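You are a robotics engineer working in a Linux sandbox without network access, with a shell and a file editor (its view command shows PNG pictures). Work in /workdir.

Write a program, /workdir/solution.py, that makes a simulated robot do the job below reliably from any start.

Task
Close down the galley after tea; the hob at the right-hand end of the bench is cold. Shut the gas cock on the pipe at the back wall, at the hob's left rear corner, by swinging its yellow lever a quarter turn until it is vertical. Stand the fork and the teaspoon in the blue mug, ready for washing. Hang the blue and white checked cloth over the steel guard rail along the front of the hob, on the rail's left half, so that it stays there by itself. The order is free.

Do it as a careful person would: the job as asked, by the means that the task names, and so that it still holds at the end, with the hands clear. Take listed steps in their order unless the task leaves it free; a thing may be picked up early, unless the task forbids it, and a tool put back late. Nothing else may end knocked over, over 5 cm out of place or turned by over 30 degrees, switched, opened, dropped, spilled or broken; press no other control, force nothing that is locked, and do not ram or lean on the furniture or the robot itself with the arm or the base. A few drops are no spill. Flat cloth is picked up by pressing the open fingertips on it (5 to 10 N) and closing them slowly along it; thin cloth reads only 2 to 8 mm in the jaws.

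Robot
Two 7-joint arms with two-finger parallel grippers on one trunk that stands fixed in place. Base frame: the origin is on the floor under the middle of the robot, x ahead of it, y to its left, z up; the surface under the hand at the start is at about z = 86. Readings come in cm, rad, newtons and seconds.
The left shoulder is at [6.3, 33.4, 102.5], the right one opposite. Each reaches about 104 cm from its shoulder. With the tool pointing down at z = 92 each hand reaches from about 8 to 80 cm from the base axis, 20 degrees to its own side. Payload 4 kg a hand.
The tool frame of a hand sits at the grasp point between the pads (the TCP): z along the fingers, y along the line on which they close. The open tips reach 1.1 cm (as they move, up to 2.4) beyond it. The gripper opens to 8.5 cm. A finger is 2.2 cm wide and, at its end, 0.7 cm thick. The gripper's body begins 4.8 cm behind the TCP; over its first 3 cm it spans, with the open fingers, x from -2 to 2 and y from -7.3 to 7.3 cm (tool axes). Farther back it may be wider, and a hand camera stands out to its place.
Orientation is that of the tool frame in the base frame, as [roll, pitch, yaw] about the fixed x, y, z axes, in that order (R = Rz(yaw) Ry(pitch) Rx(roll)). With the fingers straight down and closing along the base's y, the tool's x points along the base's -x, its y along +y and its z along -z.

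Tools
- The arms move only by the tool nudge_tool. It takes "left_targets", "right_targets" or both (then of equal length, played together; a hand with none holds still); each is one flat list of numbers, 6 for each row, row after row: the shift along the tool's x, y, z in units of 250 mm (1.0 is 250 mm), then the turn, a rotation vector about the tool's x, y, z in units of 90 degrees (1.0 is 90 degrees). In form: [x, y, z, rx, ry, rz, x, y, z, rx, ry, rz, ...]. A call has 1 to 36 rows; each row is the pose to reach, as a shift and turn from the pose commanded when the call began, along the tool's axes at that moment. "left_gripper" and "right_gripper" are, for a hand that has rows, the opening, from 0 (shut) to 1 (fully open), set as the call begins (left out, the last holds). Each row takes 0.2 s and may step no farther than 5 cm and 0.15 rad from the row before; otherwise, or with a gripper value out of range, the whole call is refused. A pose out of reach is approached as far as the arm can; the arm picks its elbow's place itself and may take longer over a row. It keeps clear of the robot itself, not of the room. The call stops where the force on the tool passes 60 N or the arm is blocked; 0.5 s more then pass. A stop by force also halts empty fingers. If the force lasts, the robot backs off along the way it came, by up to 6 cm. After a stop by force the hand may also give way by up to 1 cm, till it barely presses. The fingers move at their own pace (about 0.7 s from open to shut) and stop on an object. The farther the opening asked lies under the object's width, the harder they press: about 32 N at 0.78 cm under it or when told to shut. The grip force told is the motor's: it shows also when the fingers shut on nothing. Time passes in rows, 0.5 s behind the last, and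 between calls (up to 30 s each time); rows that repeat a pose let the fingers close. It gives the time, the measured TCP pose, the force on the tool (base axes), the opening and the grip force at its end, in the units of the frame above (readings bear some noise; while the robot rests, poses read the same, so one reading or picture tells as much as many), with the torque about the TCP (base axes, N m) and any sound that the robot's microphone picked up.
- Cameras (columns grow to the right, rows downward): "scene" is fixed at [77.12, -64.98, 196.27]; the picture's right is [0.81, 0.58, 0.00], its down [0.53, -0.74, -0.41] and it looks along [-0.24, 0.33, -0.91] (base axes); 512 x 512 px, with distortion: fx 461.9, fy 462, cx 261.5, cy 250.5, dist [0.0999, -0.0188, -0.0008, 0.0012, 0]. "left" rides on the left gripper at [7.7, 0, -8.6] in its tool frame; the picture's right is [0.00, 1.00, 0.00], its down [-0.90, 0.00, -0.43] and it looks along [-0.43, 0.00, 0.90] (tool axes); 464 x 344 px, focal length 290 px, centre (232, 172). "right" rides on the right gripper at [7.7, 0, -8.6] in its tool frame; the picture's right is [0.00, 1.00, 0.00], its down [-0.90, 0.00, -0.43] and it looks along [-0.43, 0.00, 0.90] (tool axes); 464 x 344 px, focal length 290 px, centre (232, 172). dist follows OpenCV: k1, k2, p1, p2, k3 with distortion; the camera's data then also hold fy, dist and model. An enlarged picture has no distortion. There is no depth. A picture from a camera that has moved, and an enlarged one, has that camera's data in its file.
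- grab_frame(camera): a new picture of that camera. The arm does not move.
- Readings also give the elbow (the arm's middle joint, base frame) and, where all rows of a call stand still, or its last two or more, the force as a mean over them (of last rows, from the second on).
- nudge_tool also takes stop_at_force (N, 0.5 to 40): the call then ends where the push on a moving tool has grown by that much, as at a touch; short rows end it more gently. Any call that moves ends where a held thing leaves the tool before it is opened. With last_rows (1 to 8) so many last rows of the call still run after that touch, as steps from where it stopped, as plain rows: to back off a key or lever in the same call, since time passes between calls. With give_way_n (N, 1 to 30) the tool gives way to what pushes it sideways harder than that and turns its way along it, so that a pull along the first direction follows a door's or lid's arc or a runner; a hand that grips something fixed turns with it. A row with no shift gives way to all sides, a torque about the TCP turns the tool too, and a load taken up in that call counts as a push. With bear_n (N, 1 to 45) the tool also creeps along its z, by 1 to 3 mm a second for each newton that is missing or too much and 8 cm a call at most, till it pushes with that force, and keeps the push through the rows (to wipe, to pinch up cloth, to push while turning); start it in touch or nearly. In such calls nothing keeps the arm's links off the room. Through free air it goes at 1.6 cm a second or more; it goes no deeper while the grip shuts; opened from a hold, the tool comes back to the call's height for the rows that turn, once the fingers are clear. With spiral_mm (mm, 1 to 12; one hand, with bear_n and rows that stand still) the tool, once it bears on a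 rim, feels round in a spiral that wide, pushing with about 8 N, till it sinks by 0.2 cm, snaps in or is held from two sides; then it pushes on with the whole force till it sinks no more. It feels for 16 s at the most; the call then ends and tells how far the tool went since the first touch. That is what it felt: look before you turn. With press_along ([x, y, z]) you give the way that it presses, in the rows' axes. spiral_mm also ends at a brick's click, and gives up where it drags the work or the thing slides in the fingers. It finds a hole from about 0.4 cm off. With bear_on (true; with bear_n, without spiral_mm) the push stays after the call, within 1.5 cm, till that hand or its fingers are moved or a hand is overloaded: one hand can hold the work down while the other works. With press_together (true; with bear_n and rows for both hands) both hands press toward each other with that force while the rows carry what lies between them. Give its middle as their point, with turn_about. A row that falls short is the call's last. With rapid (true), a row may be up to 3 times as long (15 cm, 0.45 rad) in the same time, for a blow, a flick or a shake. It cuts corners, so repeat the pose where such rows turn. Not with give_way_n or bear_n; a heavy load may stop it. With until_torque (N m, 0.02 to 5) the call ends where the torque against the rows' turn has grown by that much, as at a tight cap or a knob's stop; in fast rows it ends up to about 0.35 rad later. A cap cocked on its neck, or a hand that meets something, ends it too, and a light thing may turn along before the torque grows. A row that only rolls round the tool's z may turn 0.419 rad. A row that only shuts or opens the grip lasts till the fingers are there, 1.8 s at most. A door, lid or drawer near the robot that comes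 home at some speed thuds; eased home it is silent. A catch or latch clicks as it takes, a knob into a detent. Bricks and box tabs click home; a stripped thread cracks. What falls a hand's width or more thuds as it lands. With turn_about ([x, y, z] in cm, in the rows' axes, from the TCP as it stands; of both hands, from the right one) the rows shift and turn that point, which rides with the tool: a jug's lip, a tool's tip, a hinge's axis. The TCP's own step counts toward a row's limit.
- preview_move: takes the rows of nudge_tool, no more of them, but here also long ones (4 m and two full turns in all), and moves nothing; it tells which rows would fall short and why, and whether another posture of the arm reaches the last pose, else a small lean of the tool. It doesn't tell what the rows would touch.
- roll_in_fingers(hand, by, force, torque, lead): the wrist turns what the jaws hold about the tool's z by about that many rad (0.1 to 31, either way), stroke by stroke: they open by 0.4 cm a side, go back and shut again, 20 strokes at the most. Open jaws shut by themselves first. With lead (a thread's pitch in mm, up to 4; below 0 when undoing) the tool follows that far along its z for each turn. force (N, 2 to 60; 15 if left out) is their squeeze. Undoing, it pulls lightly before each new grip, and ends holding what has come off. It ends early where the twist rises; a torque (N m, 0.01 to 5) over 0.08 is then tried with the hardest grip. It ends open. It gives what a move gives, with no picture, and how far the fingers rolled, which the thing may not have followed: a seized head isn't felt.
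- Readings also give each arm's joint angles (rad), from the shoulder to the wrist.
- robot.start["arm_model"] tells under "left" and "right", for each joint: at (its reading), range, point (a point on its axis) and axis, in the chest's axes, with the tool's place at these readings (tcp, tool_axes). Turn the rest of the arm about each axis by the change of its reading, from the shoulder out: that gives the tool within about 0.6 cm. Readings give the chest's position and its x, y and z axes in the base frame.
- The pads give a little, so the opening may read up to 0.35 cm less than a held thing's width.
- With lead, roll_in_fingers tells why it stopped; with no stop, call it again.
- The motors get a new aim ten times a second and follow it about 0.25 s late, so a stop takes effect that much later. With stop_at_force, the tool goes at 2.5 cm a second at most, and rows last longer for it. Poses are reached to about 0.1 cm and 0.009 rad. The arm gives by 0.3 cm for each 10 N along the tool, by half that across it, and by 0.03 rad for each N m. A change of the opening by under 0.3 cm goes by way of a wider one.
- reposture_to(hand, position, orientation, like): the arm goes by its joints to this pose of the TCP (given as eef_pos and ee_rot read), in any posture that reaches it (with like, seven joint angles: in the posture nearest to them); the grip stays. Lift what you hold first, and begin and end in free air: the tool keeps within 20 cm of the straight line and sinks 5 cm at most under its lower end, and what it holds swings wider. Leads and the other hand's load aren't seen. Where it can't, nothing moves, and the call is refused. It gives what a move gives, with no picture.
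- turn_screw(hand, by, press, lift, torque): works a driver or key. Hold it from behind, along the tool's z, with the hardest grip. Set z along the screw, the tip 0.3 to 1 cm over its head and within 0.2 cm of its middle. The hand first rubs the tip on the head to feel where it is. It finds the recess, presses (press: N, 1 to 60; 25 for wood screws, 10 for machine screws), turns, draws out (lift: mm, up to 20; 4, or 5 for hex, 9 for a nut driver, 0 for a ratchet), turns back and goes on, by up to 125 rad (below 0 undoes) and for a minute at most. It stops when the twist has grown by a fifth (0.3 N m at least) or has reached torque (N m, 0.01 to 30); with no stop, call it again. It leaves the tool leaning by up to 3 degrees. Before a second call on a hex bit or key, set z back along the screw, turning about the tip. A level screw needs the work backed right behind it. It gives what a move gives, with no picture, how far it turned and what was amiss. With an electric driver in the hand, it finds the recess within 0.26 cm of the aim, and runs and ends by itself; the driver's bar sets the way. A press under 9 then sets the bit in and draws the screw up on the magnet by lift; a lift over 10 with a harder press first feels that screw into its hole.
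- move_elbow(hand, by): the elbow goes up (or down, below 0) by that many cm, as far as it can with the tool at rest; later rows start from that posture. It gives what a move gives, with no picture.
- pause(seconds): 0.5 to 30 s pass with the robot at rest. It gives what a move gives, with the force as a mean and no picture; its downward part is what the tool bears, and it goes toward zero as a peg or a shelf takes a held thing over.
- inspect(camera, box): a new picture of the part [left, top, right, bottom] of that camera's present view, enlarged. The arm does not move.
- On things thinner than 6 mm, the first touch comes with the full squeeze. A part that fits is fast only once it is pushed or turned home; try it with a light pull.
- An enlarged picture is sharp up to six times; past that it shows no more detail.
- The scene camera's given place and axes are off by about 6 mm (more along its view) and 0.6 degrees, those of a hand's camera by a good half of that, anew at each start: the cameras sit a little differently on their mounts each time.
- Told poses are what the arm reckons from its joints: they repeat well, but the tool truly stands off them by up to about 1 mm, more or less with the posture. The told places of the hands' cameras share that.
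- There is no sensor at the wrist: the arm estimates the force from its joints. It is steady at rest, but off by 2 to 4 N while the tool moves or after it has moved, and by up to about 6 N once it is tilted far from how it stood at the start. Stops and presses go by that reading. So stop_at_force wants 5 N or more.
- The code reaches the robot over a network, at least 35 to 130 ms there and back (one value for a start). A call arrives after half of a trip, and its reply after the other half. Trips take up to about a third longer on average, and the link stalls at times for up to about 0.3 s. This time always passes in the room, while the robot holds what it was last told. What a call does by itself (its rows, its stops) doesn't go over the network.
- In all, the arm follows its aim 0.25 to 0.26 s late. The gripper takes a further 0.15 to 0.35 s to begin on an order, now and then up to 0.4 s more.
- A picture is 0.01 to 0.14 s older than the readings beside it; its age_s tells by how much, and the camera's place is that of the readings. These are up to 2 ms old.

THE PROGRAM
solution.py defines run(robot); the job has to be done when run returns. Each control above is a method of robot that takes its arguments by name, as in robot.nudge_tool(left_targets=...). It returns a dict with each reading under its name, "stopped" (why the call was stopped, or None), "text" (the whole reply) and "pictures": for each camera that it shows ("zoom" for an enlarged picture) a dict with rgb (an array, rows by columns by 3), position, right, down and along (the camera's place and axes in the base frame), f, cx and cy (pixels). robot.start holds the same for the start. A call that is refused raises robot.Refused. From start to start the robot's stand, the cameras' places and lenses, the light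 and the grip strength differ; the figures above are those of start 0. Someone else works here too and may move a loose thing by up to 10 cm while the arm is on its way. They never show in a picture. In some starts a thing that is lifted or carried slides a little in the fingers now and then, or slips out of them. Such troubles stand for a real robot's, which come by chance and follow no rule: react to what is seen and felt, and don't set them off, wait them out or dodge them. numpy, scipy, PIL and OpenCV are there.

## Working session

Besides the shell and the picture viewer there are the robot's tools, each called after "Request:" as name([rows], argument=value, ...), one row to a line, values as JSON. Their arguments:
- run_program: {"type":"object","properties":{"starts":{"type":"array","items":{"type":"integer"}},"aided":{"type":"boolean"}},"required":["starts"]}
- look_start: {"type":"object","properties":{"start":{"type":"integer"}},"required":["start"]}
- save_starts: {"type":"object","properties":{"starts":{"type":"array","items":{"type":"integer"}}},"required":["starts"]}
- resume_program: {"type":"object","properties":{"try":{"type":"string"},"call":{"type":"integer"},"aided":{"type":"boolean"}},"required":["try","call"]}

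Start 0 reads:
clock: 0.0
left_eef_pos: [45.92, 1.89, 120.88]
left_ee_rot: [-3.14, 0.001, -3.142]
left_wrist_force: [0.0, 0.0, 0.0]
left_torque: [0.0, 0.0, 0.0]
left_opening: 8.51
left_gripper_force: 0.1
left_joint angles: [0.658, 0.557, -0.002, 0.565, 0.0, 2.018, 2.482]
left_elbow: [23.9, 19.79, 138.19]
right_eef_pos: [33.61, -31.4, 120.8]
right_ee_rot: [-3.141, 0.0, 3.142]
right_wrist_force: [0.0, 0.0, 0.0]
right_torque: [0.0, 0.0, 0.0]
right_opening: 8.51
right_gripper_force: 0.1
right_joint angles: [-1.297, 0.379, -1.951, 1.382, 0.37, 1.885, 2.58]
right_elbow: [8.68, -47.79, 141.8]
chest position: [-0.01, 0.01, 102.47]
chest axes: [[1.0, 0.0, 0.0], [0.0, 1.0, 0.0], [0.0, 0.0, 1.0]]
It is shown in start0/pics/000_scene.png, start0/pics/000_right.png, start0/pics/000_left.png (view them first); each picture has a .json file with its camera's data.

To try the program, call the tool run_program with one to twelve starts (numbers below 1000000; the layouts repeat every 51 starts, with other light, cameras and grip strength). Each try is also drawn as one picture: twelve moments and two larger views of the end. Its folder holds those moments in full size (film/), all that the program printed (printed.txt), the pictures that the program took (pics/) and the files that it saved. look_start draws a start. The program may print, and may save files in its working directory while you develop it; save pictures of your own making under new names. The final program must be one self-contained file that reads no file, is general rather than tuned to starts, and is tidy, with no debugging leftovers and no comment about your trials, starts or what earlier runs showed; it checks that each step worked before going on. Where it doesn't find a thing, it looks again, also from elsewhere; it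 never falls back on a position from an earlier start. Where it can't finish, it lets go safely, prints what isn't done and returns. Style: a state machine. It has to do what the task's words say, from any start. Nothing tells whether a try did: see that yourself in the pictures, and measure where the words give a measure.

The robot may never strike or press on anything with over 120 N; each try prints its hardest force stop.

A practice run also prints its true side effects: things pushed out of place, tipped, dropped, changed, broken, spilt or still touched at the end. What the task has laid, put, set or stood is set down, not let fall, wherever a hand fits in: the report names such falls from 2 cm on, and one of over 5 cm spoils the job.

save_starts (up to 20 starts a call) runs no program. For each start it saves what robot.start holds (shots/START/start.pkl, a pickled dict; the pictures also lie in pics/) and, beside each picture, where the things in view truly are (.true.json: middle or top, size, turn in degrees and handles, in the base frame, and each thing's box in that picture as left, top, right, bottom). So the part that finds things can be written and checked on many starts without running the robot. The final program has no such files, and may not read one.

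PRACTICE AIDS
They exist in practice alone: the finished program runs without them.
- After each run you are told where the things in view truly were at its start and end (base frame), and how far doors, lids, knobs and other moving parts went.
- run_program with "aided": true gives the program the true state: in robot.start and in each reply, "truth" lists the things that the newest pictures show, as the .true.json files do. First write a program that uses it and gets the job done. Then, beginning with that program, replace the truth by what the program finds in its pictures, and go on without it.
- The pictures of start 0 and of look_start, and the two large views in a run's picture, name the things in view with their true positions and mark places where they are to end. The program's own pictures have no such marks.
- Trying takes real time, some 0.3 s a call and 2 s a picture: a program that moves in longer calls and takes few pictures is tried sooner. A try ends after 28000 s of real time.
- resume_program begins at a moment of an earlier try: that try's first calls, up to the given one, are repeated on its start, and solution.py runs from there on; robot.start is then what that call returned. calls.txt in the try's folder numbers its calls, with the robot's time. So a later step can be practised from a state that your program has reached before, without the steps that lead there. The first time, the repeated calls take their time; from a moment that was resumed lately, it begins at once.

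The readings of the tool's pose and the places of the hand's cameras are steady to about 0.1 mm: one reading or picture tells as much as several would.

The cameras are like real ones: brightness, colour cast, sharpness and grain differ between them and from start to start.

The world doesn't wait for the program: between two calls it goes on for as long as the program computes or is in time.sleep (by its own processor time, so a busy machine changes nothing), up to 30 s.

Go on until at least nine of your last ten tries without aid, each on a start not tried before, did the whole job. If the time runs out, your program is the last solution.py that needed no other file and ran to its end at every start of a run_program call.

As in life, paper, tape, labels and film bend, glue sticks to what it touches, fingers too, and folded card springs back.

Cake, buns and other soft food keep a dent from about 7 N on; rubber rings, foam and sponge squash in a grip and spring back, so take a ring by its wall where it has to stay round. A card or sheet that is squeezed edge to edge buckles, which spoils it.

```bash
cd /workdir; ls -laR . | head -50; cat start0/pics/*.json; nproc; free -g; python3 -c "import sys, numpy, scipy, cv2, PIL; print(sys.version, numpy.__version__, scipy.__version__, cv2.__version__, PIL.__version__)"
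```

```text
.:
total 16
drwxr-xr-x  4 agent agent 4096 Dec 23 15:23 .
drwxr-xr-x 22 root  root  4096 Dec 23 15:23 ..
drwxr-xr-x  2 agent agent 4096 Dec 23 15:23 pics
drwxr-xr-x  3 agent agent 4096 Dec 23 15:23 start0

./pics:
total 8
drwxr-xr-x 2 agent agent 4096 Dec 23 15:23 .
drwxr-xr-x 4 agent agent 4096 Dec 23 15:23 ..

./start0:
total 12
drwxr-xr-x 3 agent agent 4096 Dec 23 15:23 .
drwxr-xr-x 4 agent agent 4096 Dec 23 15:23 ..
drwxr-xr-x 2 agent agent 4096 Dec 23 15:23 pics

./start0/pics:
total 868
drwxr-xr-x 2 agent agent   4096 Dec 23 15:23 .
drwxr-xr-x 3 agent agent   4096 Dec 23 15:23 ..
-rw-r--r-- 1 agent agent    193 Jan  1  1970 000_left.json
-rw-r--r-- 1 agent agent 216258 Jan  1  1970 000_left.png
-rw-r--r-- 1 agent agent    193 Jan  1  1970 000_right.json
-rw-r--r-- 1 agent agent 205266 Jan  1  1970 000_right.png
-rw-r--r-- 1 agent agent    274 Jan  1  1970 000_scene.json
-rw-r--r-- 1 agent agent 438295 Jan  1  1970 000_scene.png
{"position": [38.25, 1.93, 129.51], "right": [0.0007, 1.0, -0.0017], "down": [0.9021, 0.0001, 0.4313], "along": [0.4313, -0.0018, -0.9021], "f": 290.4, "cx": 232.0, "cy": 172.0, "age_s": 0.091}{"position": [25.95, -31.49, 129.48], "right": [0.0008, 1.0, -0.0], "down": [0.9027, -0.0007, 0.4303], "along": [0.4303, -0.0003, -0.9027], "f": 290.4, "cx": 232.0, "cy": 172.0, "age_s": 0.105}{"position": [77.12, -64.98, 196.27], "right": [0.8116, 0.5842, 0.0], "down": [0.533, -0.7403, -0.4097], "along": [-0.2394, 0.3325, -0.9122], "f": 461.9, "cx": 261.5, "cy": 250.5, "fy": 462.0, "dist": [0.0999, -0.0188, -0.0008, 0.0012, 0], "model": "radial", "age_s": 0.089}2
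               total        used        free      shared  buff/cache   available
Mem:               3           0           3           0           0           3
Swap:              0           0           0
3.13.15 (main, Aug  5 2026, 12:25:43) [GCC 15.3.0] 2.3.5 1.16.1 4.12.0 12.3.0
```

View /workdir/start0/pics/000_scene.png

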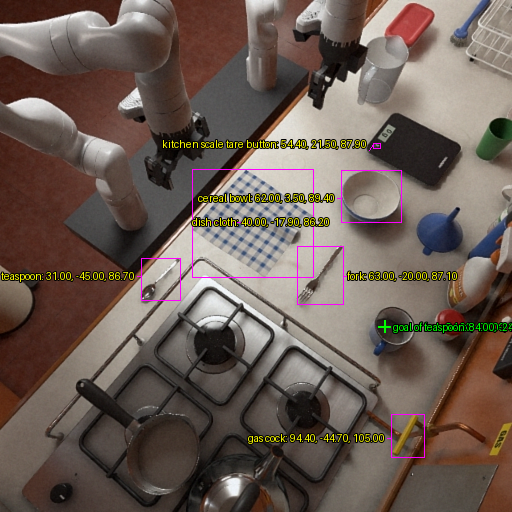

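View /workdir/start0/pics/000_right.png

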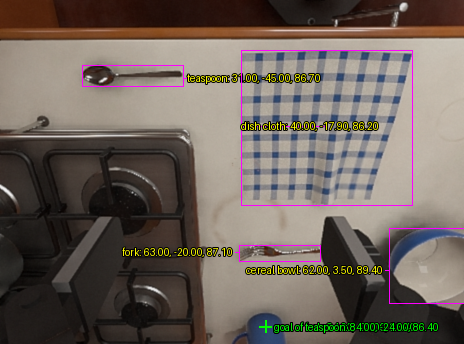

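View /workdir/start0/pics/000_left.png

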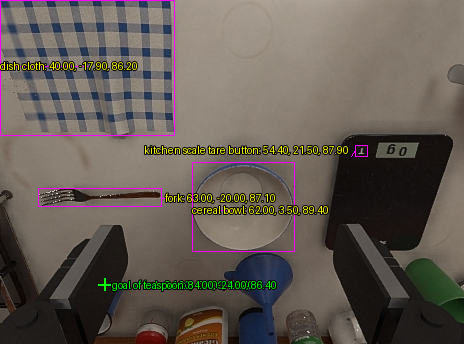

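Request:
save_starts(starts=[0,1,2,3,4,5,6,7,8,9,10,11,12,13,14,15,16,17,18,19])

```text
shots/0: start.pkl, pics/000_scene.true.json, pics/000_right.true.json, pics/000_left.true.json
shots/1: start.pkl, pics/000_scene.true.json, pics/000_right.true.json, pics/000_left.true.json
shots/2: start.pkl, pics/000_scene.true.json, pics/000_right.true.json, pics/000_left.true.json
shots/3: start.pkl, pics/000_scene.true.json, pics/000_right.true.json, pics/000_left.true.json
shots/4: start.pkl, pics/000_scene.true.json, pics/000_right.true.json, pics/000_left.true.json
shots/5: start.pkl, pics/000_scene.true.json, pics/000_right.true.json, pics/000_left.true.json
shots/6: start.pkl, pics/000_scene.true.json, pics/000_right.true.json, pics/000_left.true.json
shots/7: start.pkl, pics/000_scene.true.json, pics/000_right.true.json, pics/000_left.true.json
shots/8: start.pkl, pics/000_scene.true.json, pics/000_right.true.json, pics/000_left.true.json
shots/9: start.pkl, pics/000_scene.true.json, pics/000_right.true.json, pics/000_left.true.json
shots/10: start.pkl, pics/000_scene.true.json, pics/000_right.true.json, pics/000_left.true.json
shots/11: start.pkl, pics/000_scene.true.json, pics/000_right.true.json, pics/000_left.true.json
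shots/12: start.pkl, pics/000_scene.true.json, pics/000_right.true.json, pics/000_left.true.json
shots/13: start.pkl, pics/000_scene.true.json, pics/000_right.true.json, pics/000_left.true.json
shots/14: start.pkl, pics/000_scene.true.json, pics/000_right.true.json, pics/000_left.true.json
shots/15: start.pkl, pics/000_scene.true.json, pics/000_right.true.json, pics/000_left.true.json
shots/16: start.pkl, pics/000_scene.true.json, pics/000_right.true.json, pics/000_left.true.json
shots/17: start.pkl, pics/000_scene.true.json, pics/000_right.true.json, pics/000_left.true.json
shots/18: start.pkl, pics/000_scene.true.json, pics/000_right.true.json, pics/000_left.true.json
shots/19: start.pkl, pics/000_scene.true.json, pics/000_right.true.json, pics/000_left.true.json
```

Request:
look_start(start=1)

```text
clock: 0.0
left_eef_pos: [36.63, 8.49, 120.79]
left_ee_rot: [3.14, -0.002, 3.142]
left_wrist_force: [0.0, 0.0, 0.0]
left_torque: [0.0, 0.0, 0.0]
left_opening: 8.53
left_gripper_force: 0.1
left_joint angles: [0.621, 0.216, -0.07, 1.094, 0.016, 1.834, 2.456]
left_elbow: [13.61, 28.2, 143.58]
right_eef_pos: [35.76, -28.9, 120.78]
right_ee_rot: [-3.14, 0.0, -3.142]
right_wrist_force: [0.0, 0.0, 0.0]
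right_torque: [0.0, 0.0, 0.0]
right_opening: 8.53
right_gripper_force: 0.1
right_joint angles: [1.656, -0.195, 1.246, 1.381, 0.192, 1.82, 2.773]
right_elbow: [7.59, -40.5, 143.89]
chest position: [-0.0, -0.01, 102.47]
chest axes: [[1.0, -0.0002, 0.0], [0.0002, 1.0, 0.0], [0.0, 0.0, 1.0]]
pictures: runs/002_start1/pics/000_scene.png, runs/002_start1/pics/000_right.png, runs/002_start1/pics/000_left.png
```

```bash
cd /workdir; ls shots/0 shots/0/pics; cat shots/0/pics/000_scene.true.json; echo; python3 -c "
import pickle
s=pickle.load(open('shots/0/start.pkl','rb'))
for k,v in s.items():
    if k=='pictures':
        for c,p in v.items(): print(c,{a:(b if a!='rgb' else b.shape) for a,b in p.items()})
    else: print(k,repr(v))
"
```

```text
shots/0:
pics
start.pkl

shots/0/pics:
000_left.json
000_left.png
000_left.true.json
000_right.json
000_right.png
000_right.true.json
000_scene.json
000_scene.png
000_scene.true.json
{"time_s": 0.0, "things": [{"name": "gas cock", "centre": [94.4, -44.7, 105.0], "handles": [[94.3, -46.8, 105.0]], "moves": "turns", "axis": [1.0, 0.0, 0.0], "pivot": [97.3, -42.0, 105.0], "now": 90.0, "shut_open": [0.0, 90.0], "box": [391, 414, 424, 457]}, {"name": "fork", "centre": [63.0, -20.0, 87.1], "size": [19.5, 2.5, 2.2], "yaw": -90.0, "tilt": 0, "foot_top_z": [86.0, 88.2], "handles": [[63.0, -17.3, 86.7]], "box": [297, 246, 343, 304]}, {"name": "mug blue", "top": [84.0, -24.0, 86.4], "size": [5.7, 5.7], "yaw": -90.0}, {"name": "teaspoon", "centre": [31.0, -45.0, 86.7], "size": [14.0, 2.9, 1.4], "yaw": -90.0, "tilt": 0, "foot_top_z": [86.0, 87.4], "handles": [[31.0, -43.1, 86.7]], "box": [141, 258, 180, 300]}, {"name": "dish cloth", "centre": [40.0, -17.9, 86.2], "corners": [[51.9, -29.3, 86.1], [51.9, -7.0, 86.1], [28.4, -5.9, 86.3], [28.2, -29.6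, 86.1]], "top_z": 88.1, "own_corners": [[28.4, -5.9, 86.3], [28.2, -29.6, 86.1], [51.9, -29.3, 86.1], [51.9, -7.0, 86.1]], "lies_open": 0.97, "box": [192, 169, 313, 277]}, {"name": "cereal bowl", "centre": [62.0, 3.5, 89.4], "size": [15.0, 14.8, 6.8], "yaw": -90.0, "tilt": 0, "foot_top_z": [86.0, 92.8], "box": [341, 170, 401, 222]}, {"name": "kitchen scale tare button", "centre": [54.4, 21.5, 87.9], "handles": [[54.4, 21.5, 88.1]], "moves": "slides", "axis": [0.0, 0.0, -1.0], "now": -0.0, "shut_open": [0.0, 0.2], "box": [373, 143, 380, 148]}]}
stopped None
text 'clock: 0.0\nleft_eef_pos: [45.92, 1.89, 120.88]\nleft_ee_rot: [-3.14, 0.001, -3.142]\nleft_wrist_force: [0.0, 0.0, 0.0]\nleft_torque: [0.0, 0.0, 0.0]\nleft_opening: 8.51\nleft_gripper_force: 0.1\nleft_joint angles: [0.658, 0.557, -0.002, 0.565, 0.0, 2.018, 2.482]\nleft_elbow: [23.9, 19.79, 138.19]\nright_eef_pos: [33.61, -31.4, 120.8]\nright_ee_rot: [-3.141, 0.0, 3.142]\nright_wrist_force: [0.0, 0.0, 0.0]\nright_torque: [0.0, 0.0, 0.0]\nright_opening: 8.51\nright_gripper_force: 0.1\nright_joint angles: [-1.297, 0.379, -1.951, 1.382, 0.37, 1.885, 2.58]\nright_elbow: [8.68, -47.79, 141.8]\nchest position: [-0.01, 0.01, 102.47]\nchest axes: [[1.0, 0.0, 0.0], [0.0, 1.0, 0.0], [0.0, 0.0, 1.0]]'
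clock 0.0
left_eef_pos [45.92, 1.89, 120.88]
left_ee_rot [-3.14, 0.001, -3.142]
left_wrist_force [0.0, 0.0, 0.0]
left_torque [0.0, 0.0, 0.0]
left_opening 8.51
left_gripper_force 0.1
left_joint angles [0.658, 0.557, -0.002, 0.565, 0.0, 2.018, 2.482]
left_elbow [23.9, 19.79, 138.19]
right_eef_pos [33.61, -31.4, 120.8]
right_ee_rot [-3.141, 0.0, 3.142]
right_wrist_force [0.0, 0.0, 0.0]
right_torque [0.0, 0.0, 0.0]
right_opening 8.51
right_gripper_force 0.1
right_joint angles [-1.297, 0.379, -1.951, 1.382, 0.37, 1.885, 2.58]
right_elbow [8.68, -47.79, 141.8]
chest position [-0.01, 0.01, 102.47]
chest axes [[1.0, 0.0, 0.0], [0.0, 1.0, 0.0], [0.0, 0.0, 1.0]]
scene {'position': array([ 77.12, -64.98, 196.27]), 'right': array([0.8116, 0.5842, 0.    ]), 'down': array([ 0.533 , -0.7403, -0.4097]), 'along': array([-0.2394,  0.3325, -0.9122]), 'f': 461.9, 'cx': 261.5, 'cy': 250.5, 'fy': 462.0, 'dist': array([ 0.0999, -0.0188, -0.0008,  0.0012,  0.    ]), 'model': 'radial', 'age_s': 0.089, 'rgb': (512, 512, 3)}
right {'position': array([ 25.95, -31.49, 129.48]), 'right': array([ 8.e-04,  1.e+00, -0.e+00]), 'down': array([ 9.027e-01, -7.000e-04,  4.303e-01]), 'along': array([ 4.303e-01, -3.000e-04, -9.027e-01]), 'f': 290.4, 'cx': 232.0, 'cy': 172.0, 'age_s': 0.105, 'rgb': (344, 464, 3)}
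left {'position': array([ 38.25,   1.93, 129.51]), 'right': array([ 7.0e-04,  1.0e+00, -1.7e-03]), 'down': array([9.021e-01, 1.000e-04, 4.313e-01]), 'along': array([ 0.4313, -0.0018, -0.9021]), 'f': 290.4, 'cx': 232.0, 'cy': 172.0, 'age_s': 0.091, 'rgb': (344, 464, 3)}
arm_model {'left': {'at': [0.65851, 0.55659, -0.00209, 0.56601, 0.0007, 2.01708, 2.48168], 'range': [[-3.05433, 3.05433], [-2.19911, 2.19911], [-3.05433, 3.05433], [0.03491, 2.53073], [-3.05433, 3.05433], [-2.04204, 2.04204], [-3.05433, 3.05433]], 'point': [[6.0, 33.0, -12.84], [6.33, 33.42, 0.0], [15.51, 27.13, 17.86], [23.91, 19.82, 35.73], [38.36, 7.81, 44.76], [45.89, 1.94, 49.35], [45.9, 1.9, 32.61]], 'axis': [[0.0, 0.0, -1.0], [0.6119, 0.7909, 0.0], [0.4178, -0.3233, 0.8491], [0.6133, 0.7899, -0.0011], [0.7121, -0.5523, 0.4334], [0.6131, 0.79, -0.0004], [0.0013, -0.0015, -1.0]], 'slides': [False, False, False, False, False, False, False], 'tcp': [45.92, 1.88, 18.4], 'tool_axes': [[-1.0, 0.0, -0.0013], [0.0, 1.0, -0.0016], [0.0013, -0.0015, -1.0]]}, 'right': {'at': [-1.29678, 0.37891, -1.95163, 1.38213, 0.36914, 1.88461, 2.57995], 'range': [[-3.05433, 3.05433], [-2.19911, 2.19911], [-3.05433, 3.05433], [0.03491, 2.53073], [-3.05433, 3.05433], [-2.04204, 2.04204], [-3.05433, 3.05433]], 'point': [[6.0, -33.0, -12.84], [5.48, -33.15, 0.0], [6.97, -40.81, 19.55], [8.7, -47.84, 39.31], [25.1, -36.81, 45.98], [33.62, -31.43, 49.25], [33.62, -31.41, 32.51]], 'axis': [[0.0, 0.0, 1.0], [0.9627, 0.2706, 0.0], [-0.1001, 0.3561, -0.9291], [-0.5912, 0.7298, 0.3434], [-0.8048, -0.5065, -0.3094], [-0.5327, 0.8463, 0.0002], [-0.0005, -0.0006, 1.0]], 'slides': [False, False, False, False, False, False, False], 'tcp': [33.62, -31.4, 18.3], 'tool_axes': [[-1.0, -0.0001, -0.0005], [-0.0001, 1.0, 0.0006], [0.0005, 0.0006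, -1.0]]}}
```

View /workdir/runs/002_start1/pics/000_scene.png

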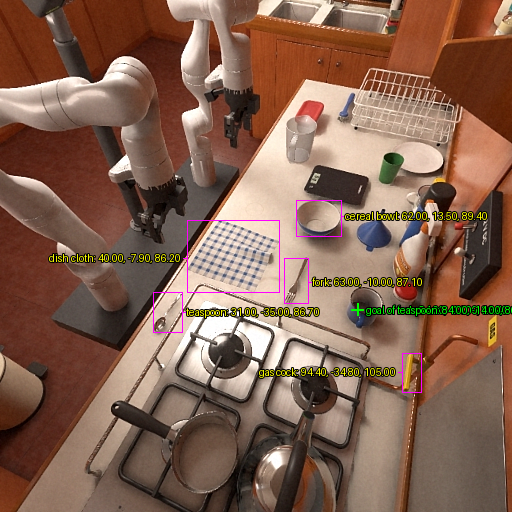

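Request:
save_starts(starts=[20,21,22,23,24,25,26,27,28,29,30,31,32,33,34,35,36,37,38,39])

```text
shots/20: start.pkl, pics/000_scene.true.json, pics/000_right.true.json, pics/000_left.true.json
shots/21: start.pkl, pics/000_scene.true.json, pics/000_right.true.json, pics/000_left.true.json
shots/22: start.pkl, pics/000_scene.true.json, pics/000_right.true.json, pics/000_left.true.json
shots/23: start.pkl, pics/000_scene.true.json, pics/000_right.true.json, pics/000_left.true.json
shots/24: start.pkl, pics/000_scene.true.json, pics/000_right.true.json, pics/000_left.true.json
shots/25: start.pkl, pics/000_scene.true.json, pics/000_right.true.json, pics/000_left.true.json
shots/26: start.pkl, pics/000_scene.true.json, pics/000_right.true.json, pics/000_left.true.json
shots/27: start.pkl, pics/000_scene.true.json, pics/000_right.true.json, pics/000_left.true.json
shots/28: start.pkl, pics/000_scene.true.json, pics/000_right.true.json, pics/000_left.true.json
shots/29: start.pkl, pics/000_scene.true.json, pics/000_right.true.json, pics/000_left.true.json
shots/30: start.pkl, pics/000_scene.true.json, pics/000_right.true.json, pics/000_left.true.json
shots/31: start.pkl, pics/000_scene.true.json, pics/000_right.true.json, pics/000_left.true.json
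shots/32: start.pkl, pics/000_scene.true.json, pics/000_right.true.json, pics/000_left.true.json
shots/33: start.pkl, pics/000_scene.true.json, pics/000_right.true.json, pics/000_left.true.json
shots/34: start.pkl, pics/000_scene.true.json, pics/000_right.true.json, pics/000_left.true.json
shots/35: start.pkl, pics/000_scene.true.json, pics/000_right.true.json, pics/000_left.true.json
shots/36: start.pkl, pics/000_scene.true.json, pics/000_right.true.json, pics/000_left.true.json
shots/37: start.pkl, pics/000_scene.true.json, pics/000_right.true.json, pics/000_left.true.json
shots/38: start.pkl, pics/000_scene.true.json, pics/000_right.true.json, pics/000_left.true.json
shots/39: start.pkl, pics/000_scene.true.json, pics/000_right.true.json, pics/000_left.true.json
```

```bash
cd /workdir; mkdir -p dev; cat > dev/tab.py <<'E'
import pickle, json, glob, os, numpy as np
for s in sorted(int(x) for x in os.listdir('shots')):
    st=pickle.load(open(f'shots/{s}/start.pkl','rb'))
    T={}
    for c in ['scene','right','left']:
        for t in json.load(open(f'shots/{s}/pics/000_{c}.true.json'))['things']:
            T.setdefault(t['name'],t)
    def g(n,k='centre'):
        t=T.get(n); 
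        if not t: return None
        return t.get(k)
    print(s,'cock',g('gas cock','pivot'),g('gas cock','axis')[:2] if g('gas cock') else None,'fork',g('fork'),g('fork','yaw'),'sp',g('teaspoon'),g('teaspoon','yaw'),'mug',g('mug blue','top'),g('mug blue','yaw'),'cloth',g('dish cloth'),g('dish cloth','top_z'), 'R',st['right_eef_pos'][:2],'L',st['left_eef_pos'][:2])
E
python3 dev/tab.py
```

```text
0 cock [97.3, -42.0, 105.0] [1.0, 0.0] fork [63.0, -20.0, 87.1] -90.0 sp [31.0, -45.0, 86.7] -90.0 mug [84.0, -24.0, 86.4] -90.0 cloth [40.0, -17.9, 86.2] 88.1 R [33.61, -31.4] L [45.92, 1.89]
1 cock [97.3, -32.0, 105.0] [1.0, 0.0] fork [63.0, -10.0, 87.1] -90.0 sp [31.0, -35.0, 86.7] -90.0 mug [84.0, -14.0, 86.4] -90.0 cloth [40.0, -7.9, 86.2] 88.1 R [35.76, -28.9] L [36.63, 8.49]
2 cock [97.3, -37.0, 105.0] [1.0, 0.0] fork [63.0, -15.0, 87.1] -90.0 sp [31.0, -40.0, 86.7] -90.0 mug [84.0, -19.0, 86.4] -90.0 cloth [40.0, -12.9, 86.2] 88.1 R [36.64, -27.74] L [37.08, 6.17]
3 cock [97.3, -42.0, 105.0] [1.0, 0.0] fork [63.0, -20.0, 87.1] -90.0 sp [31.0, -45.0, 86.7] -90.0 mug [84.0, -24.0, 86.4] -90.0 cloth [40.0, -17.9, 86.2] 88.1 R [35.08, -29.7] L [37.6, 0.13]
4 cock [97.3, -32.0, 105.0] [1.0, 0.0] fork [63.0, -10.0, 87.1] -90.0 sp [31.0, -35.0, 86.7] -90.0 mug [84.0, -14.0, 86.4] -90.0 cloth [40.0, -7.9, 86.2] 88.1 R [36.72, -27.63] L [36.96, 7.12]
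5 cock [97.3, -37.0, 105.0] [1.0, 0.0] fork [63.0, -15.0, 87.1] -90.0 sp [31.0, -40.0, 86.7] -90.0 mug [84.0, -19.0, 86.4] -90.0 cloth [40.0, -12.9, 86.2] 88.1 R [32.72, -32.21] L [45.54, 5.81]
6 cock [97.3, -42.0, 105.0] [1.0, 0.0] fork [63.0, -20.0, 87.1] -90.0 sp [31.0, -45.0, 86.7] -90.0 mug [84.0, -24.0, 86.4] -90.0 cloth [40.0, -17.9, 86.2] 88.1 R [34.74, -30.1] L [37.63, 0.87]
7 cock [97.3, -32.0, 105.0] [1.0, 0.0] fork [63.0, -10.0, 87.1] -90.0 sp [31.0, -35.0, 86.7] -90.0 mug [84.0, -14.0, 86.4] -90.0 cloth [40.0, -7.9, 86.2] 88.1 R [28.48, -24.57] L [37.11, 5.85]
8 cock [97.3, -37.0, 105.0] [1.0, 0.0] fork [63.0, -15.0, 87.1] -90.0 sp [31.0, -40.0, 86.7] -90.0 mug [84.0, -19.0, 86.4] -90.0 cloth [40.0, -12.9, 86.2] 88.1 R [30.23, -22.42] L [45.89, 2.08]
9 cock [97.3, -42.0, 105.0] [1.0, 0.0] fork [63.0, -20.0, 87.1] -90.0 sp [31.0, -45.0, 86.7] -90.0 mug [84.0, -24.0, 86.4] -90.0 cloth [40.0, -17.9, 86.2] 88.1 R [33.93, -31.09] L [37.45, -2.65]
10 cock [97.3, -32.0, 105.0] [1.0, 0.0] fork [63.0, -10.0, 87.1] -90.0 sp [31.0, -35.0, 86.7] -90.0 mug [84.0, -14.0, 86.4] -90.0 cloth [40.0, -7.9, 86.2] 88.1 R [30.83, -21.54] L [37.03, 6.65]
11 cock [97.3, -37.0, 105.0] [1.0, 0.0] fork [63.0, -15.0, 87.1] -90.0 sp [31.0, -40.0, 86.7] -90.0 mug [84.0, -19.0, 86.4] -90.0 cloth [40.0, -12.9, 86.2] 88.1 R [29.49, -23.33] L [45.99, 1.86]
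12 cock [97.3, -42.0, 105.0] [1.0, 0.0] fork [63.0, -20.0, 87.1] -90.0 sp [31.0, -45.0, 86.7] -90.0 mug [84.0, -24.0, 86.4] -90.0 cloth [40.0, -17.9, 86.2] 88.1 R [34.48, -30.42] L [37.57, -2.03]
13 cock [97.3, -32.0, 105.0] [1.0, 0.0] fork [63.0, -10.0, 87.1] -90.0 sp [31.0, -35.0, 86.7] -90.0 mug [84.0, -14.0, 86.4] -90.0 cloth [40.0, -7.9, 86.2] 88.1 R [28.61, -24.42] L [37.25, 5.54]
14 cock [97.3, -37.0, 105.0] [1.0, 0.0] fork [63.0, -15.0, 87.1] -90.0 sp [31.0, -40.0, 86.7] -90.0 mug [84.0, -19.0, 86.4] -90.0 cloth [40.0, -12.9, 86.2] 88.1 R [31.54, -33.44] L [37.37, 3.94]
15 cock [97.3, -42.0, 105.0] [1.0, 0.0] fork [63.0, -20.0, 87.1] -90.0 sp [31.0, -45.0, 86.7] -90.0 mug [84.0, -24.0, 86.4] -90.0 cloth [40.0, -17.9, 86.2] 88.1 R [31.57, -33.44] L [45.88, 2.67]
16 cock [97.3, -32.0, 105.0] [1.0, 0.0] fork [63.0, -10.0, 87.1] -90.0 sp [31.0, -35.0, 86.7] -90.0 mug [84.0, -14.0, 86.4] -90.0 cloth [40.0, -7.9, 86.2] 88.1 R [37.16, -27.12] L [37.13, 5.84]
17 cock [97.3, -37.0, 105.0] [1.0, 0.0] fork [63.0, -15.0, 87.1] -90.0 sp [31.0, -40.0, 86.7] -90.0 mug [84.0, -19.0, 86.4] -90.0 cloth [40.0, -12.9, 86.2] 88.1 R [34.46, -30.49] L [37.22, 5.87]
18 cock [97.3, -42.0, 105.0] [1.0, 0.0] fork [63.0, -20.0, 87.1] -90.0 sp [31.0, -45.0, 86.7] -90.0 mug [84.0, -24.0, 86.4] -90.0 cloth [40.0, -17.9, 86.2] 88.1 R [35.34, -41.27] L [37.51, -2.94]
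19 cock [97.3, -32.0, 105.0] [1.0, 0.0] fork [63.0, -10.0, 87.1] -90.0 sp [31.0, -35.0, 86.7] -90.0 mug [84.0, -14.0, 86.4] -90.0 cloth [40.0, -7.9, 86.2] 88.1 R [33.79, -31.23] L [45.91, 1.86]
20 cock [97.3, -37.0, 105.0] [1.0, 0.0] fork [63.0, -15.0, 87.1] -90.0 sp [31.0, -40.0, 86.7] -90.0 mug [84.0, -19.0, 86.4] -90.0 cloth [40.0, -12.9, 86.2] 88.1 R [32.46, -32.61] L [45.93, 2.06]
21 cock [97.3, -42.0, 105.0] [1.0, 0.0] fork [63.0, -20.0, 87.1] -90.0 sp [31.0, -45.0, 86.7] -90.0 mug [84.0, -24.0, 86.4] -90.0 cloth [40.0, -17.9, 86.2] 88.1 R [28.42, -24.66] L [45.98, 0.28]
22 cock [97.3, -32.0, 105.0] [1.0, 0.0] fork [63.0, -10.0, 87.1] -90.0 sp [31.0, -35.0, 86.7] -90.0 mug [84.0, -14.0, 86.4] -90.0 cloth [40.0, -7.9, 86.2] 88.1 R [36.15, -28.43] L [45.93, 2.9]
23 cock [97.3, -37.0, 105.0] [1.0, 0.0] fork [63.0, -15.0, 87.1] -90.0 sp [31.0, -40.0, 86.7] -90.0 mug [84.0, -19.0, 86.4] -90.0 cloth [40.0, -12.9, 86.2] 88.1 R [32.68, -32.23] L [45.77, 4.44]
24 cock [97.3, -42.0, 105.0] [1.0, 0.0] fork [63.0, -20.0, 87.1] -90.0 sp [31.0, -45.0, 86.7] -90.0 mug [84.0, -24.0, 86.4] -90.0 cloth [40.0, -17.9, 86.2] 88.1 R [30.9, -34.11] L [37.5, -2.64]
25 cock [97.3, -32.0, 105.0] [1.0, 0.0] fork [63.0, -10.0, 87.1] -90.0 sp [31.0, -35.0, 86.7] -90.0 mug [84.0, -14.0, 86.4] -90.0 cloth [40.0, -7.9, 86.2] 88.1 R [29.77, -22.97] L [45.84, 3.75]
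26 cock [97.3, -37.0, 105.0] [1.0, 0.0] fork [63.0, -15.0, 87.1] -90.0 sp [31.0, -40.0, 86.7] -90.0 mug [84.0, -19.0, 86.4] -90.0 cloth [40.0, -12.9, 86.2] 88.1 R [31.98, -33.01] L [37.55, 1.94]
27 cock [97.3, -42.0, 105.0] [1.0, 0.0] fork [63.0, -20.0, 87.1] -90.0 sp [31.0, -45.0, 86.7] -90.0 mug [84.0, -24.0, 86.4] -90.0 cloth [40.0, -17.9, 86.2] 88.1 R [31.21, -33.79] L [37.52, -2.87]
28 cock [97.3, -32.0, 105.0] [1.0, 0.0] fork [63.0, -10.0, 87.1] -90.0 sp [31.0, -35.0, 86.7] -90.0 mug [84.0, -14.0, 86.4] -90.0 cloth [40.0, -7.9, 86.2] 88.1 R [31.02, -21.24] L [45.84, 3.68]
29 cock [97.3, -37.0, 105.0] [1.0, 0.0] fork [63.0, -15.0, 87.1] -90.0 sp [31.0, -40.0, 86.7] -90.0 mug [84.0, -19.0, 86.4] -90.0 cloth [40.0, -12.9, 86.2] 88.1 R [26.33, -26.93] L [46.02, 0.4]
30 cock [97.3, -42.0, 105.0] [1.0, 0.0] fork [63.0, -20.0, 87.1] -90.0 sp [31.0, -45.0, 86.7] -90.0 mug [84.0, -24.0, 86.4] -90.0 cloth [40.0, -17.9, 86.2] 88.1 R [33.35, -31.65] L [37.59, -1.74]
31 cock [97.3, -32.0, 105.0] [1.0, 0.0] fork [63.0, -10.0, 87.1] -90.0 sp [31.0, -35.0, 86.7] -90.0 mug [84.0, -14.0, 86.4] -90.0 cloth [40.0, -7.9, 86.2] 88.1 R [37.1, -27.18] L [45.93, 2.69]
32 cock [97.3, -37.0, 105.0] [1.0, 0.0] fork [63.0, -15.0, 87.1] -90.0 sp [31.0, -40.0, 86.7] -90.0 mug [84.0, -19.0, 86.4] -90.0 cloth [40.0, -12.9, 86.2] 88.1 R [35.73, -28.88] L [37.55, 2.54]
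33 cock [97.3, -42.0, 105.0] [1.0, 0.0] fork [63.0, -20.0, 87.1] -90.0 sp [31.0, -45.0, 86.7] -90.0 mug [84.0, -24.0, 86.4] -90.0 cloth [40.0, -17.9, 86.2] 88.1 R [34.13, -30.93] L [45.85, 3.78]
34 cock [97.3, -32.0, 105.0] [1.0, 0.0] fork [63.0, -10.0, 87.1] -90.0 sp [31.0, -35.0, 86.7] -90.0 mug [84.0, -14.0, 86.4] -90.0 cloth [40.0, -7.9, 86.2] 88.1 R [29.88, -22.74] L [36.59, 8.7]
35 cock [97.3, -37.0, 105.0] [1.0, 0.0] fork [63.0, -15.0, 87.1] -90.0 sp [31.0, -40.0, 86.7] -90.0 mug [84.0, -19.0, 86.4] -90.0 cloth [40.0, -12.9, 86.2] 88.1 R [35.44, -29.29] L [45.92, 2.58]
36 cock [97.3, -42.0, 105.0] [1.0, 0.0] fork [63.0, -20.0, 87.1] -90.0 sp [31.0, -45.0, 86.7] -90.0 mug [84.0, -24.0, 86.4] -90.0 cloth [40.0, -17.9, 86.2] 88.1 R [35.47, -41.13] L [37.6, -0.38]
37 cock [97.3, -32.0, 105.0] [1.0, 0.0] fork [63.0, -10.0, 87.1] -90.0 sp [31.0, -35.0, 86.7] -90.0 mug [84.0, -14.0, 86.4] -90.0 cloth [40.0, -7.9, 86.2] 88.1 R [36.4, -28.11] L [36.56, 8.85]
38 cock [97.3, -37.0, 105.0] [1.0, 0.0] fork [63.0, -15.0, 87.1] -90.0 sp [31.0, -40.0, 86.7] -90.0 mug [84.0, -19.0, 86.4] -90.0 cloth [40.0, -12.9, 86.2] 88.1 R [26.56, -26.66] L [37.45, 3.46]
39 cock [97.3, -32.0, 105.0] [1.0, 0.0] fork [63.0, -10.0, 87.1] -90.0 sp [31.0, -35.0, 86.7] -90.0 mug [84.0, -14.0, 86.4] -90.0 cloth [40.0, -7.9, 86.2] 88.1 R [30.61, -21.82] L [36.69, 8.23]
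```

```bash
cd /workdir; cat > dev/sheet.py <<'E'
import pickle, sys, numpy as np, cv2
cam=sys.argv[1]; out=sys.argv[2]; starts=[int(x) for x in sys.argv[3:]]
ims=[]
for s in starts:
    st=pickle.load(open(f'shots/{s}/start.pkl','rb'))
    im=st['pictures'][cam]['rgb'][:,:,::-1].copy()
    cv2.putText(im,str(s),(5,25),0,0.8,(0,255,255),2)
    ims.append(im)
n=4 if len(ims)>9 else 3
while len(ims)%n: ims.append(np.zeros_like(ims[0]))
cv2.imwrite(out,np.vstack([np.hstack(ims[i:i+n]) for i in range(0,len(ims),n)]))
E
python3 dev/sheet.py scene dev/s1.png 2 3 4 5 6 7 8 9 10 11 12 13; python3 dev/sheet.py right dev/s2.png 2 3 4 5 6 7 8 9 10 11 12 13
python3 - <<'E'
import pickle
for s in range(40):
    st=pickle.load(open(f'shots/{s}/start.pkl','rb'))
    p=st['pictures']['scene']; r=st['pictures']['right']
    print(s,p['position'],p['along'],p['f'],p['rgb'].shape,p.get('dist'),r['f'],r['rgb'].shape, r.get('dist'), st['chest position'])
E
```

```text
0 [ 77.12 -64.98 196.27] [-0.2394  0.3325 -0.9122] 461.9 (512, 512, 3) [ 0.0999 -0.0188 -0.0008  0.0012  0.    ] 290.4 (344, 464, 3) None [-0.01, 0.01, 102.47]
1 [ 76.46 -71.68 181.52] [-0.229   0.5617 -0.795 ] 352.8 (512, 512, 3) [ 0.0999 -0.0188 -0.0008  0.0012  0.    ] 290.4 (344, 464, 3) None [-0.0, -0.01, 102.47]
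2 [ 78.09 -55.64 199.18] [-0.2432  0.2911 -0.9253] 423.7 (512, 512, 3) [ 0.0999 -0.0188 -0.0008  0.0012  0.    ] 290.4 (344, 464, 3) None [-0.01, 0.01, 102.46]
3 [ 80.87 -75.   186.5 ] [-0.2736  0.476  -0.8358] 409.7 (512, 512, 3) [ 0.0999 -0.0188 -0.0008  0.0012  0.    ] 290.4 (344, 464, 3) None [-0.0, -0.02, 102.49]
4 [ 63.82 -54.92 198.49] [-0.1077  0.4409 -0.891 ] 369.2 (512, 512, 3) [ 0.0999 -0.0188 -0.0008  0.0012  0.    ] 290.4 (344, 464, 3) None [0.01, -0.01, 102.47]
5 [ 58.03 -79.07 182.78] [-0.0088  0.6146 -0.7888] 329.9 (512, 512, 3) [ 0.0999 -0.0188 -0.0008  0.0012  0.    ] 290.4 (344, 464, 3) None [0.0, 0.01, 102.48]
6 [ 76.68 -61.64 198.77] [-0.2253  0.3114 -0.9232] 453.1 (512, 512, 3) [ 0.0999 -0.0188 -0.0008  0.0012  0.    ] 290.4 (344, 464, 3) None [-0.0, 0.01, 102.49]
7 [ 68.73 -68.52 187.14] [-0.148   0.5575 -0.8168] 344.3 (512, 512, 3) [ 0.0999 -0.0188 -0.0008  0.0012  0.    ] 290.4 (344, 464, 3) None [0.0, 0.0, 102.48]
8 [ 59.22 -60.86 199.26] [-0.0283  0.4631 -0.8858] 359.5 (512, 512, 3) [ 0.0999 -0.0188 -0.0008  0.0012  0.    ] 290.4 (344, 464, 3) None [-0.01, 0.01, 102.49]
9 [ 64.68  88.22 173.95] [-0.0734 -0.7311 -0.6783] 449.1 (512, 512, 3) [ 0.0999 -0.0188 -0.0008  0.0012  0.    ] 290.4 (344, 464, 3) None [-0.01, -0.01, 102.48]
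10 [ 25.28 -72.15 181.13] [ 0.3395  0.4996 -0.7969] 425.2 (512, 512, 3) [ 0.0999 -0.0188 -0.0008  0.0012  0.    ] 290.4 (344, 464, 3) None [0.0, 0.0, 102.48]
11 [ 75.48 -80.07 177.69] [-0.2098  0.6137 -0.7612] 345.2 (512, 512, 3) [ 0.0999 -0.0188 -0.0008  0.0012  0.    ] 290.4 (344, 464, 3) None [0.0, 0.0, 102.48]
12 [ 30.44 -76.01 188.4 ] [ 0.3027  0.4447 -0.843 ] 438.4 (512, 512, 3) [ 0.0999 -0.0188 -0.0008  0.0012  0.    ] 290.4 (344, 464, 3) None [0.01, 0.01, 102.48]
13 [ 87.42 -50.76 195.82] [-0.348   0.2839 -0.8935] 348.6 (512, 512, 3) [ 0.0999 -0.0188 -0.0008  0.0012  0.    ] 290.4 (344, 464, 3) None [0.01, -0.01, 102.46]
14 [ 59.9  -67.23 194.21] [-0.0348  0.5169 -0.8554] 349.4 (512, 512, 3) [ 0.0999 -0.0188 -0.0008  0.0012  0.    ] 290.4 (344, 464, 3) None [-0.01, -0.01, 102.5]
15 [ 79.08 -79.79 182.29] [-0.2462  0.5382 -0.8061] 380.1 (512, 512, 3) [ 0.0999 -0.0188 -0.0008  0.0012  0.    ] 290.4 (344, 464, 3) None [0.0, 0.01, 102.5]
16 [ 27.6  169.53 201.02] [ 0.1389 -0.8375 -0.5285] 684.1 (512, 512, 3) [ 0.0999 -0.0188 -0.0008  0.0012  0.    ] 290.4 (344, 464, 3) None [-0.0, -0.02, 102.47]
17 [ 70.59 -69.84 190.06] [-0.1669  0.5099 -0.8439] 365.9 (512, 512, 3) [ 0.0999 -0.0188 -0.0008  0.0012  0.    ] 290.4 (344, 464, 3) None [0.0, 0.0, 102.48]
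18 [ 84.39 -82.54 176.8 ] [-0.3017  0.565  -0.768 ] 386.3 (512, 512, 3) [ 0.0999 -0.0188 -0.0008  0.0012  0.    ] 290.4 (344, 464, 3) None [0.02, 0.01, 102.46]
19 [ 32.6  133.67 183.7 ] [ 0.0894 -0.8302 -0.5503] 639.1 (512, 512, 3) [ 0.0999 -0.0188 -0.0008  0.0012  0.    ] 290.4 (344, 464, 3) None [-0.0, 0.0, 102.48]
20 [ 79.14 -80.63 175.53] [-0.2483  0.6094 -0.753 ] 351.1 (512, 512, 3) [ 0.0999 -0.0188 -0.0008  0.0012  0.    ] 290.4 (344, 464, 3) None [-0.02, 0.0, 102.49]
21 [ 85.15 -82.12 176.95] [-0.3093  0.5549 -0.7723] 390.9 (512, 512, 3) [ 0.0999 -0.0188 -0.0008  0.0012  0.    ] 290.4 (344, 464, 3) None [-0.01, -0.01, 102.47]
22 [ 85.32 -75.11 173.4 ] [-0.3188  0.5787 -0.7507] 366.8 (512, 512, 3) [ 0.0999 -0.0188 -0.0008  0.0012  0.    ] 290.4 (344, 464, 3) None [-0.01, 0.0, 102.49]
23 [ 45.05 -67.46 194.3 ] [ 0.1575  0.4703 -0.8683] 378.6 (512, 512, 3) [ 0.0999 -0.0188 -0.0008  0.0012  0.    ] 290.4 (344, 464, 3) None [0.02, 0.0, 102.48]
24 [ 37.72 -72.69 192.95] [ 0.2137  0.4577 -0.863 ] 374.6 (512, 512, 3) [ 0.0999 -0.0188 -0.0008  0.0012  0.    ] 290.4 (344, 464, 3) None [-0.01, 0.0, 102.48]
25 [ 82.69 -76.9  172.36] [-0.2915  0.6115 -0.7356] 349.8 (512, 512, 3) [ 0.0999 -0.0188 -0.0008  0.0012  0.    ] 290.4 (344, 464, 3) None [-0.01, 0.0, 102.48]
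26 [ 81.83 -64.86 190.97] [-0.291   0.385  -0.8758] 453.9 (512, 512, 3) [ 0.0999 -0.0188 -0.0008  0.0012  0.    ] 290.4 (344, 464, 3) None [0.01, 0.0, 102.48]
27 [ 40.7  -79.37 187.15] [ 0.1769  0.5332 -0.8273] 347.0 (512, 512, 3) [ 0.0999 -0.0188 -0.0008  0.0012  0.    ] 290.4 (344, 464, 3) None [0.0, 0.01, 102.5]
28 [ 70.74 -65.67 189.42] [-0.1739  0.5135 -0.8403] 356.5 (512, 512, 3) [ 0.0999 -0.0188 -0.0008  0.0012  0.    ] 290.4 (344, 464, 3) None [0.01, -0.0, 102.49]
29 [ 38.21 -66.14 194.66] [ 0.2361  0.421  -0.8758] 419.8 (512, 512, 3) [ 0.0999 -0.0188 -0.0008  0.0012  0.    ] 290.4 (344, 464, 3) None [0.0, 0.01, 102.47]
30 [ 77.06 -70.98 191.49] [-0.2344  0.4261 -0.8738] 413.8 (512, 512, 3) [ 0.0999 -0.0188 -0.0008  0.0012  0.    ] 290.4 (344, 464, 3) None [0.0, 0.01, 102.47]
31 [ 81.61 -68.68 182.79] [-0.231   0.5467 -0.8048] 444.8 (512, 512, 3) [ 0.0999 -0.0188 -0.0008  0.0012  0.    ] 290.4 (344, 464, 3) None [-0.01, 0.01, 102.48]
32 [ 55.11 -80.73 181.07] [ 0.0249  0.6241 -0.7809] 328.0 (512, 512, 3) [ 0.0999 -0.0188 -0.0008  0.0012  0.    ] 290.4 (344, 464, 3) None [0.01, 0.01, 102.48]
33 [ 34.6   92.2  167.18] [ 0.1819 -0.7898 -0.5858] 467.7 (512, 512, 3) [ 0.0999 -0.0188 -0.0008  0.0012  0.    ] 290.4 (344, 464, 3) None [-0.01, 0.0, 102.48]
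34 [ 44.2  -54.53 200.58] [ 0.1805  0.3642 -0.9136] 418.4 (512, 512, 3) [ 0.0999 -0.0188 -0.0008  0.0012  0.    ] 290.4 (344, 464, 3) None [0.0, -0.0, 102.47]
35 [ 54.8  -75.61 186.76] [ 0.0302  0.578  -0.8155] 337.1 (512, 512, 3) [ 0.0999 -0.0188 -0.0008  0.0012  0.    ] 290.4 (344, 464, 3) None [-0.0, -0.02, 102.49]
36 [ 38.14 -86.36 178.9 ] [ 0.2136  0.5875 -0.7805] 354.3 (512, 512, 3) [ 0.0999 -0.0188 -0.0008  0.0012  0.    ] 290.4 (344, 464, 3) None [0.01, 0.0, 102.47]
37 [ 65.95 -58.66 196.44] [-0.1209  0.4674 -0.8757] 370.5 (512, 512, 3) [ 0.0999 -0.0188 -0.0008  0.0012  0.    ] 290.4 (344, 464, 3) None [-0.0, -0.01, 102.47]
38 [ -7.19 -72.35 165.22] [ 0.6202  0.4764 -0.6232] 497.3 (512, 512, 3) [ 0.0999 -0.0188 -0.0008  0.0012  0.    ] 290.4 (344, 464, 3) None [-0.01, -0.01, 102.47]
39 [ 86.72 -45.63 199.46] [-0.3403  0.2389 -0.9095] 332.4 (512, 512, 3) [ 0.0999 -0.0188 -0.0008  0.0012  0.    ] 290.4 (344, 464, 3) None [0.0, 0.02, 102.47]
```

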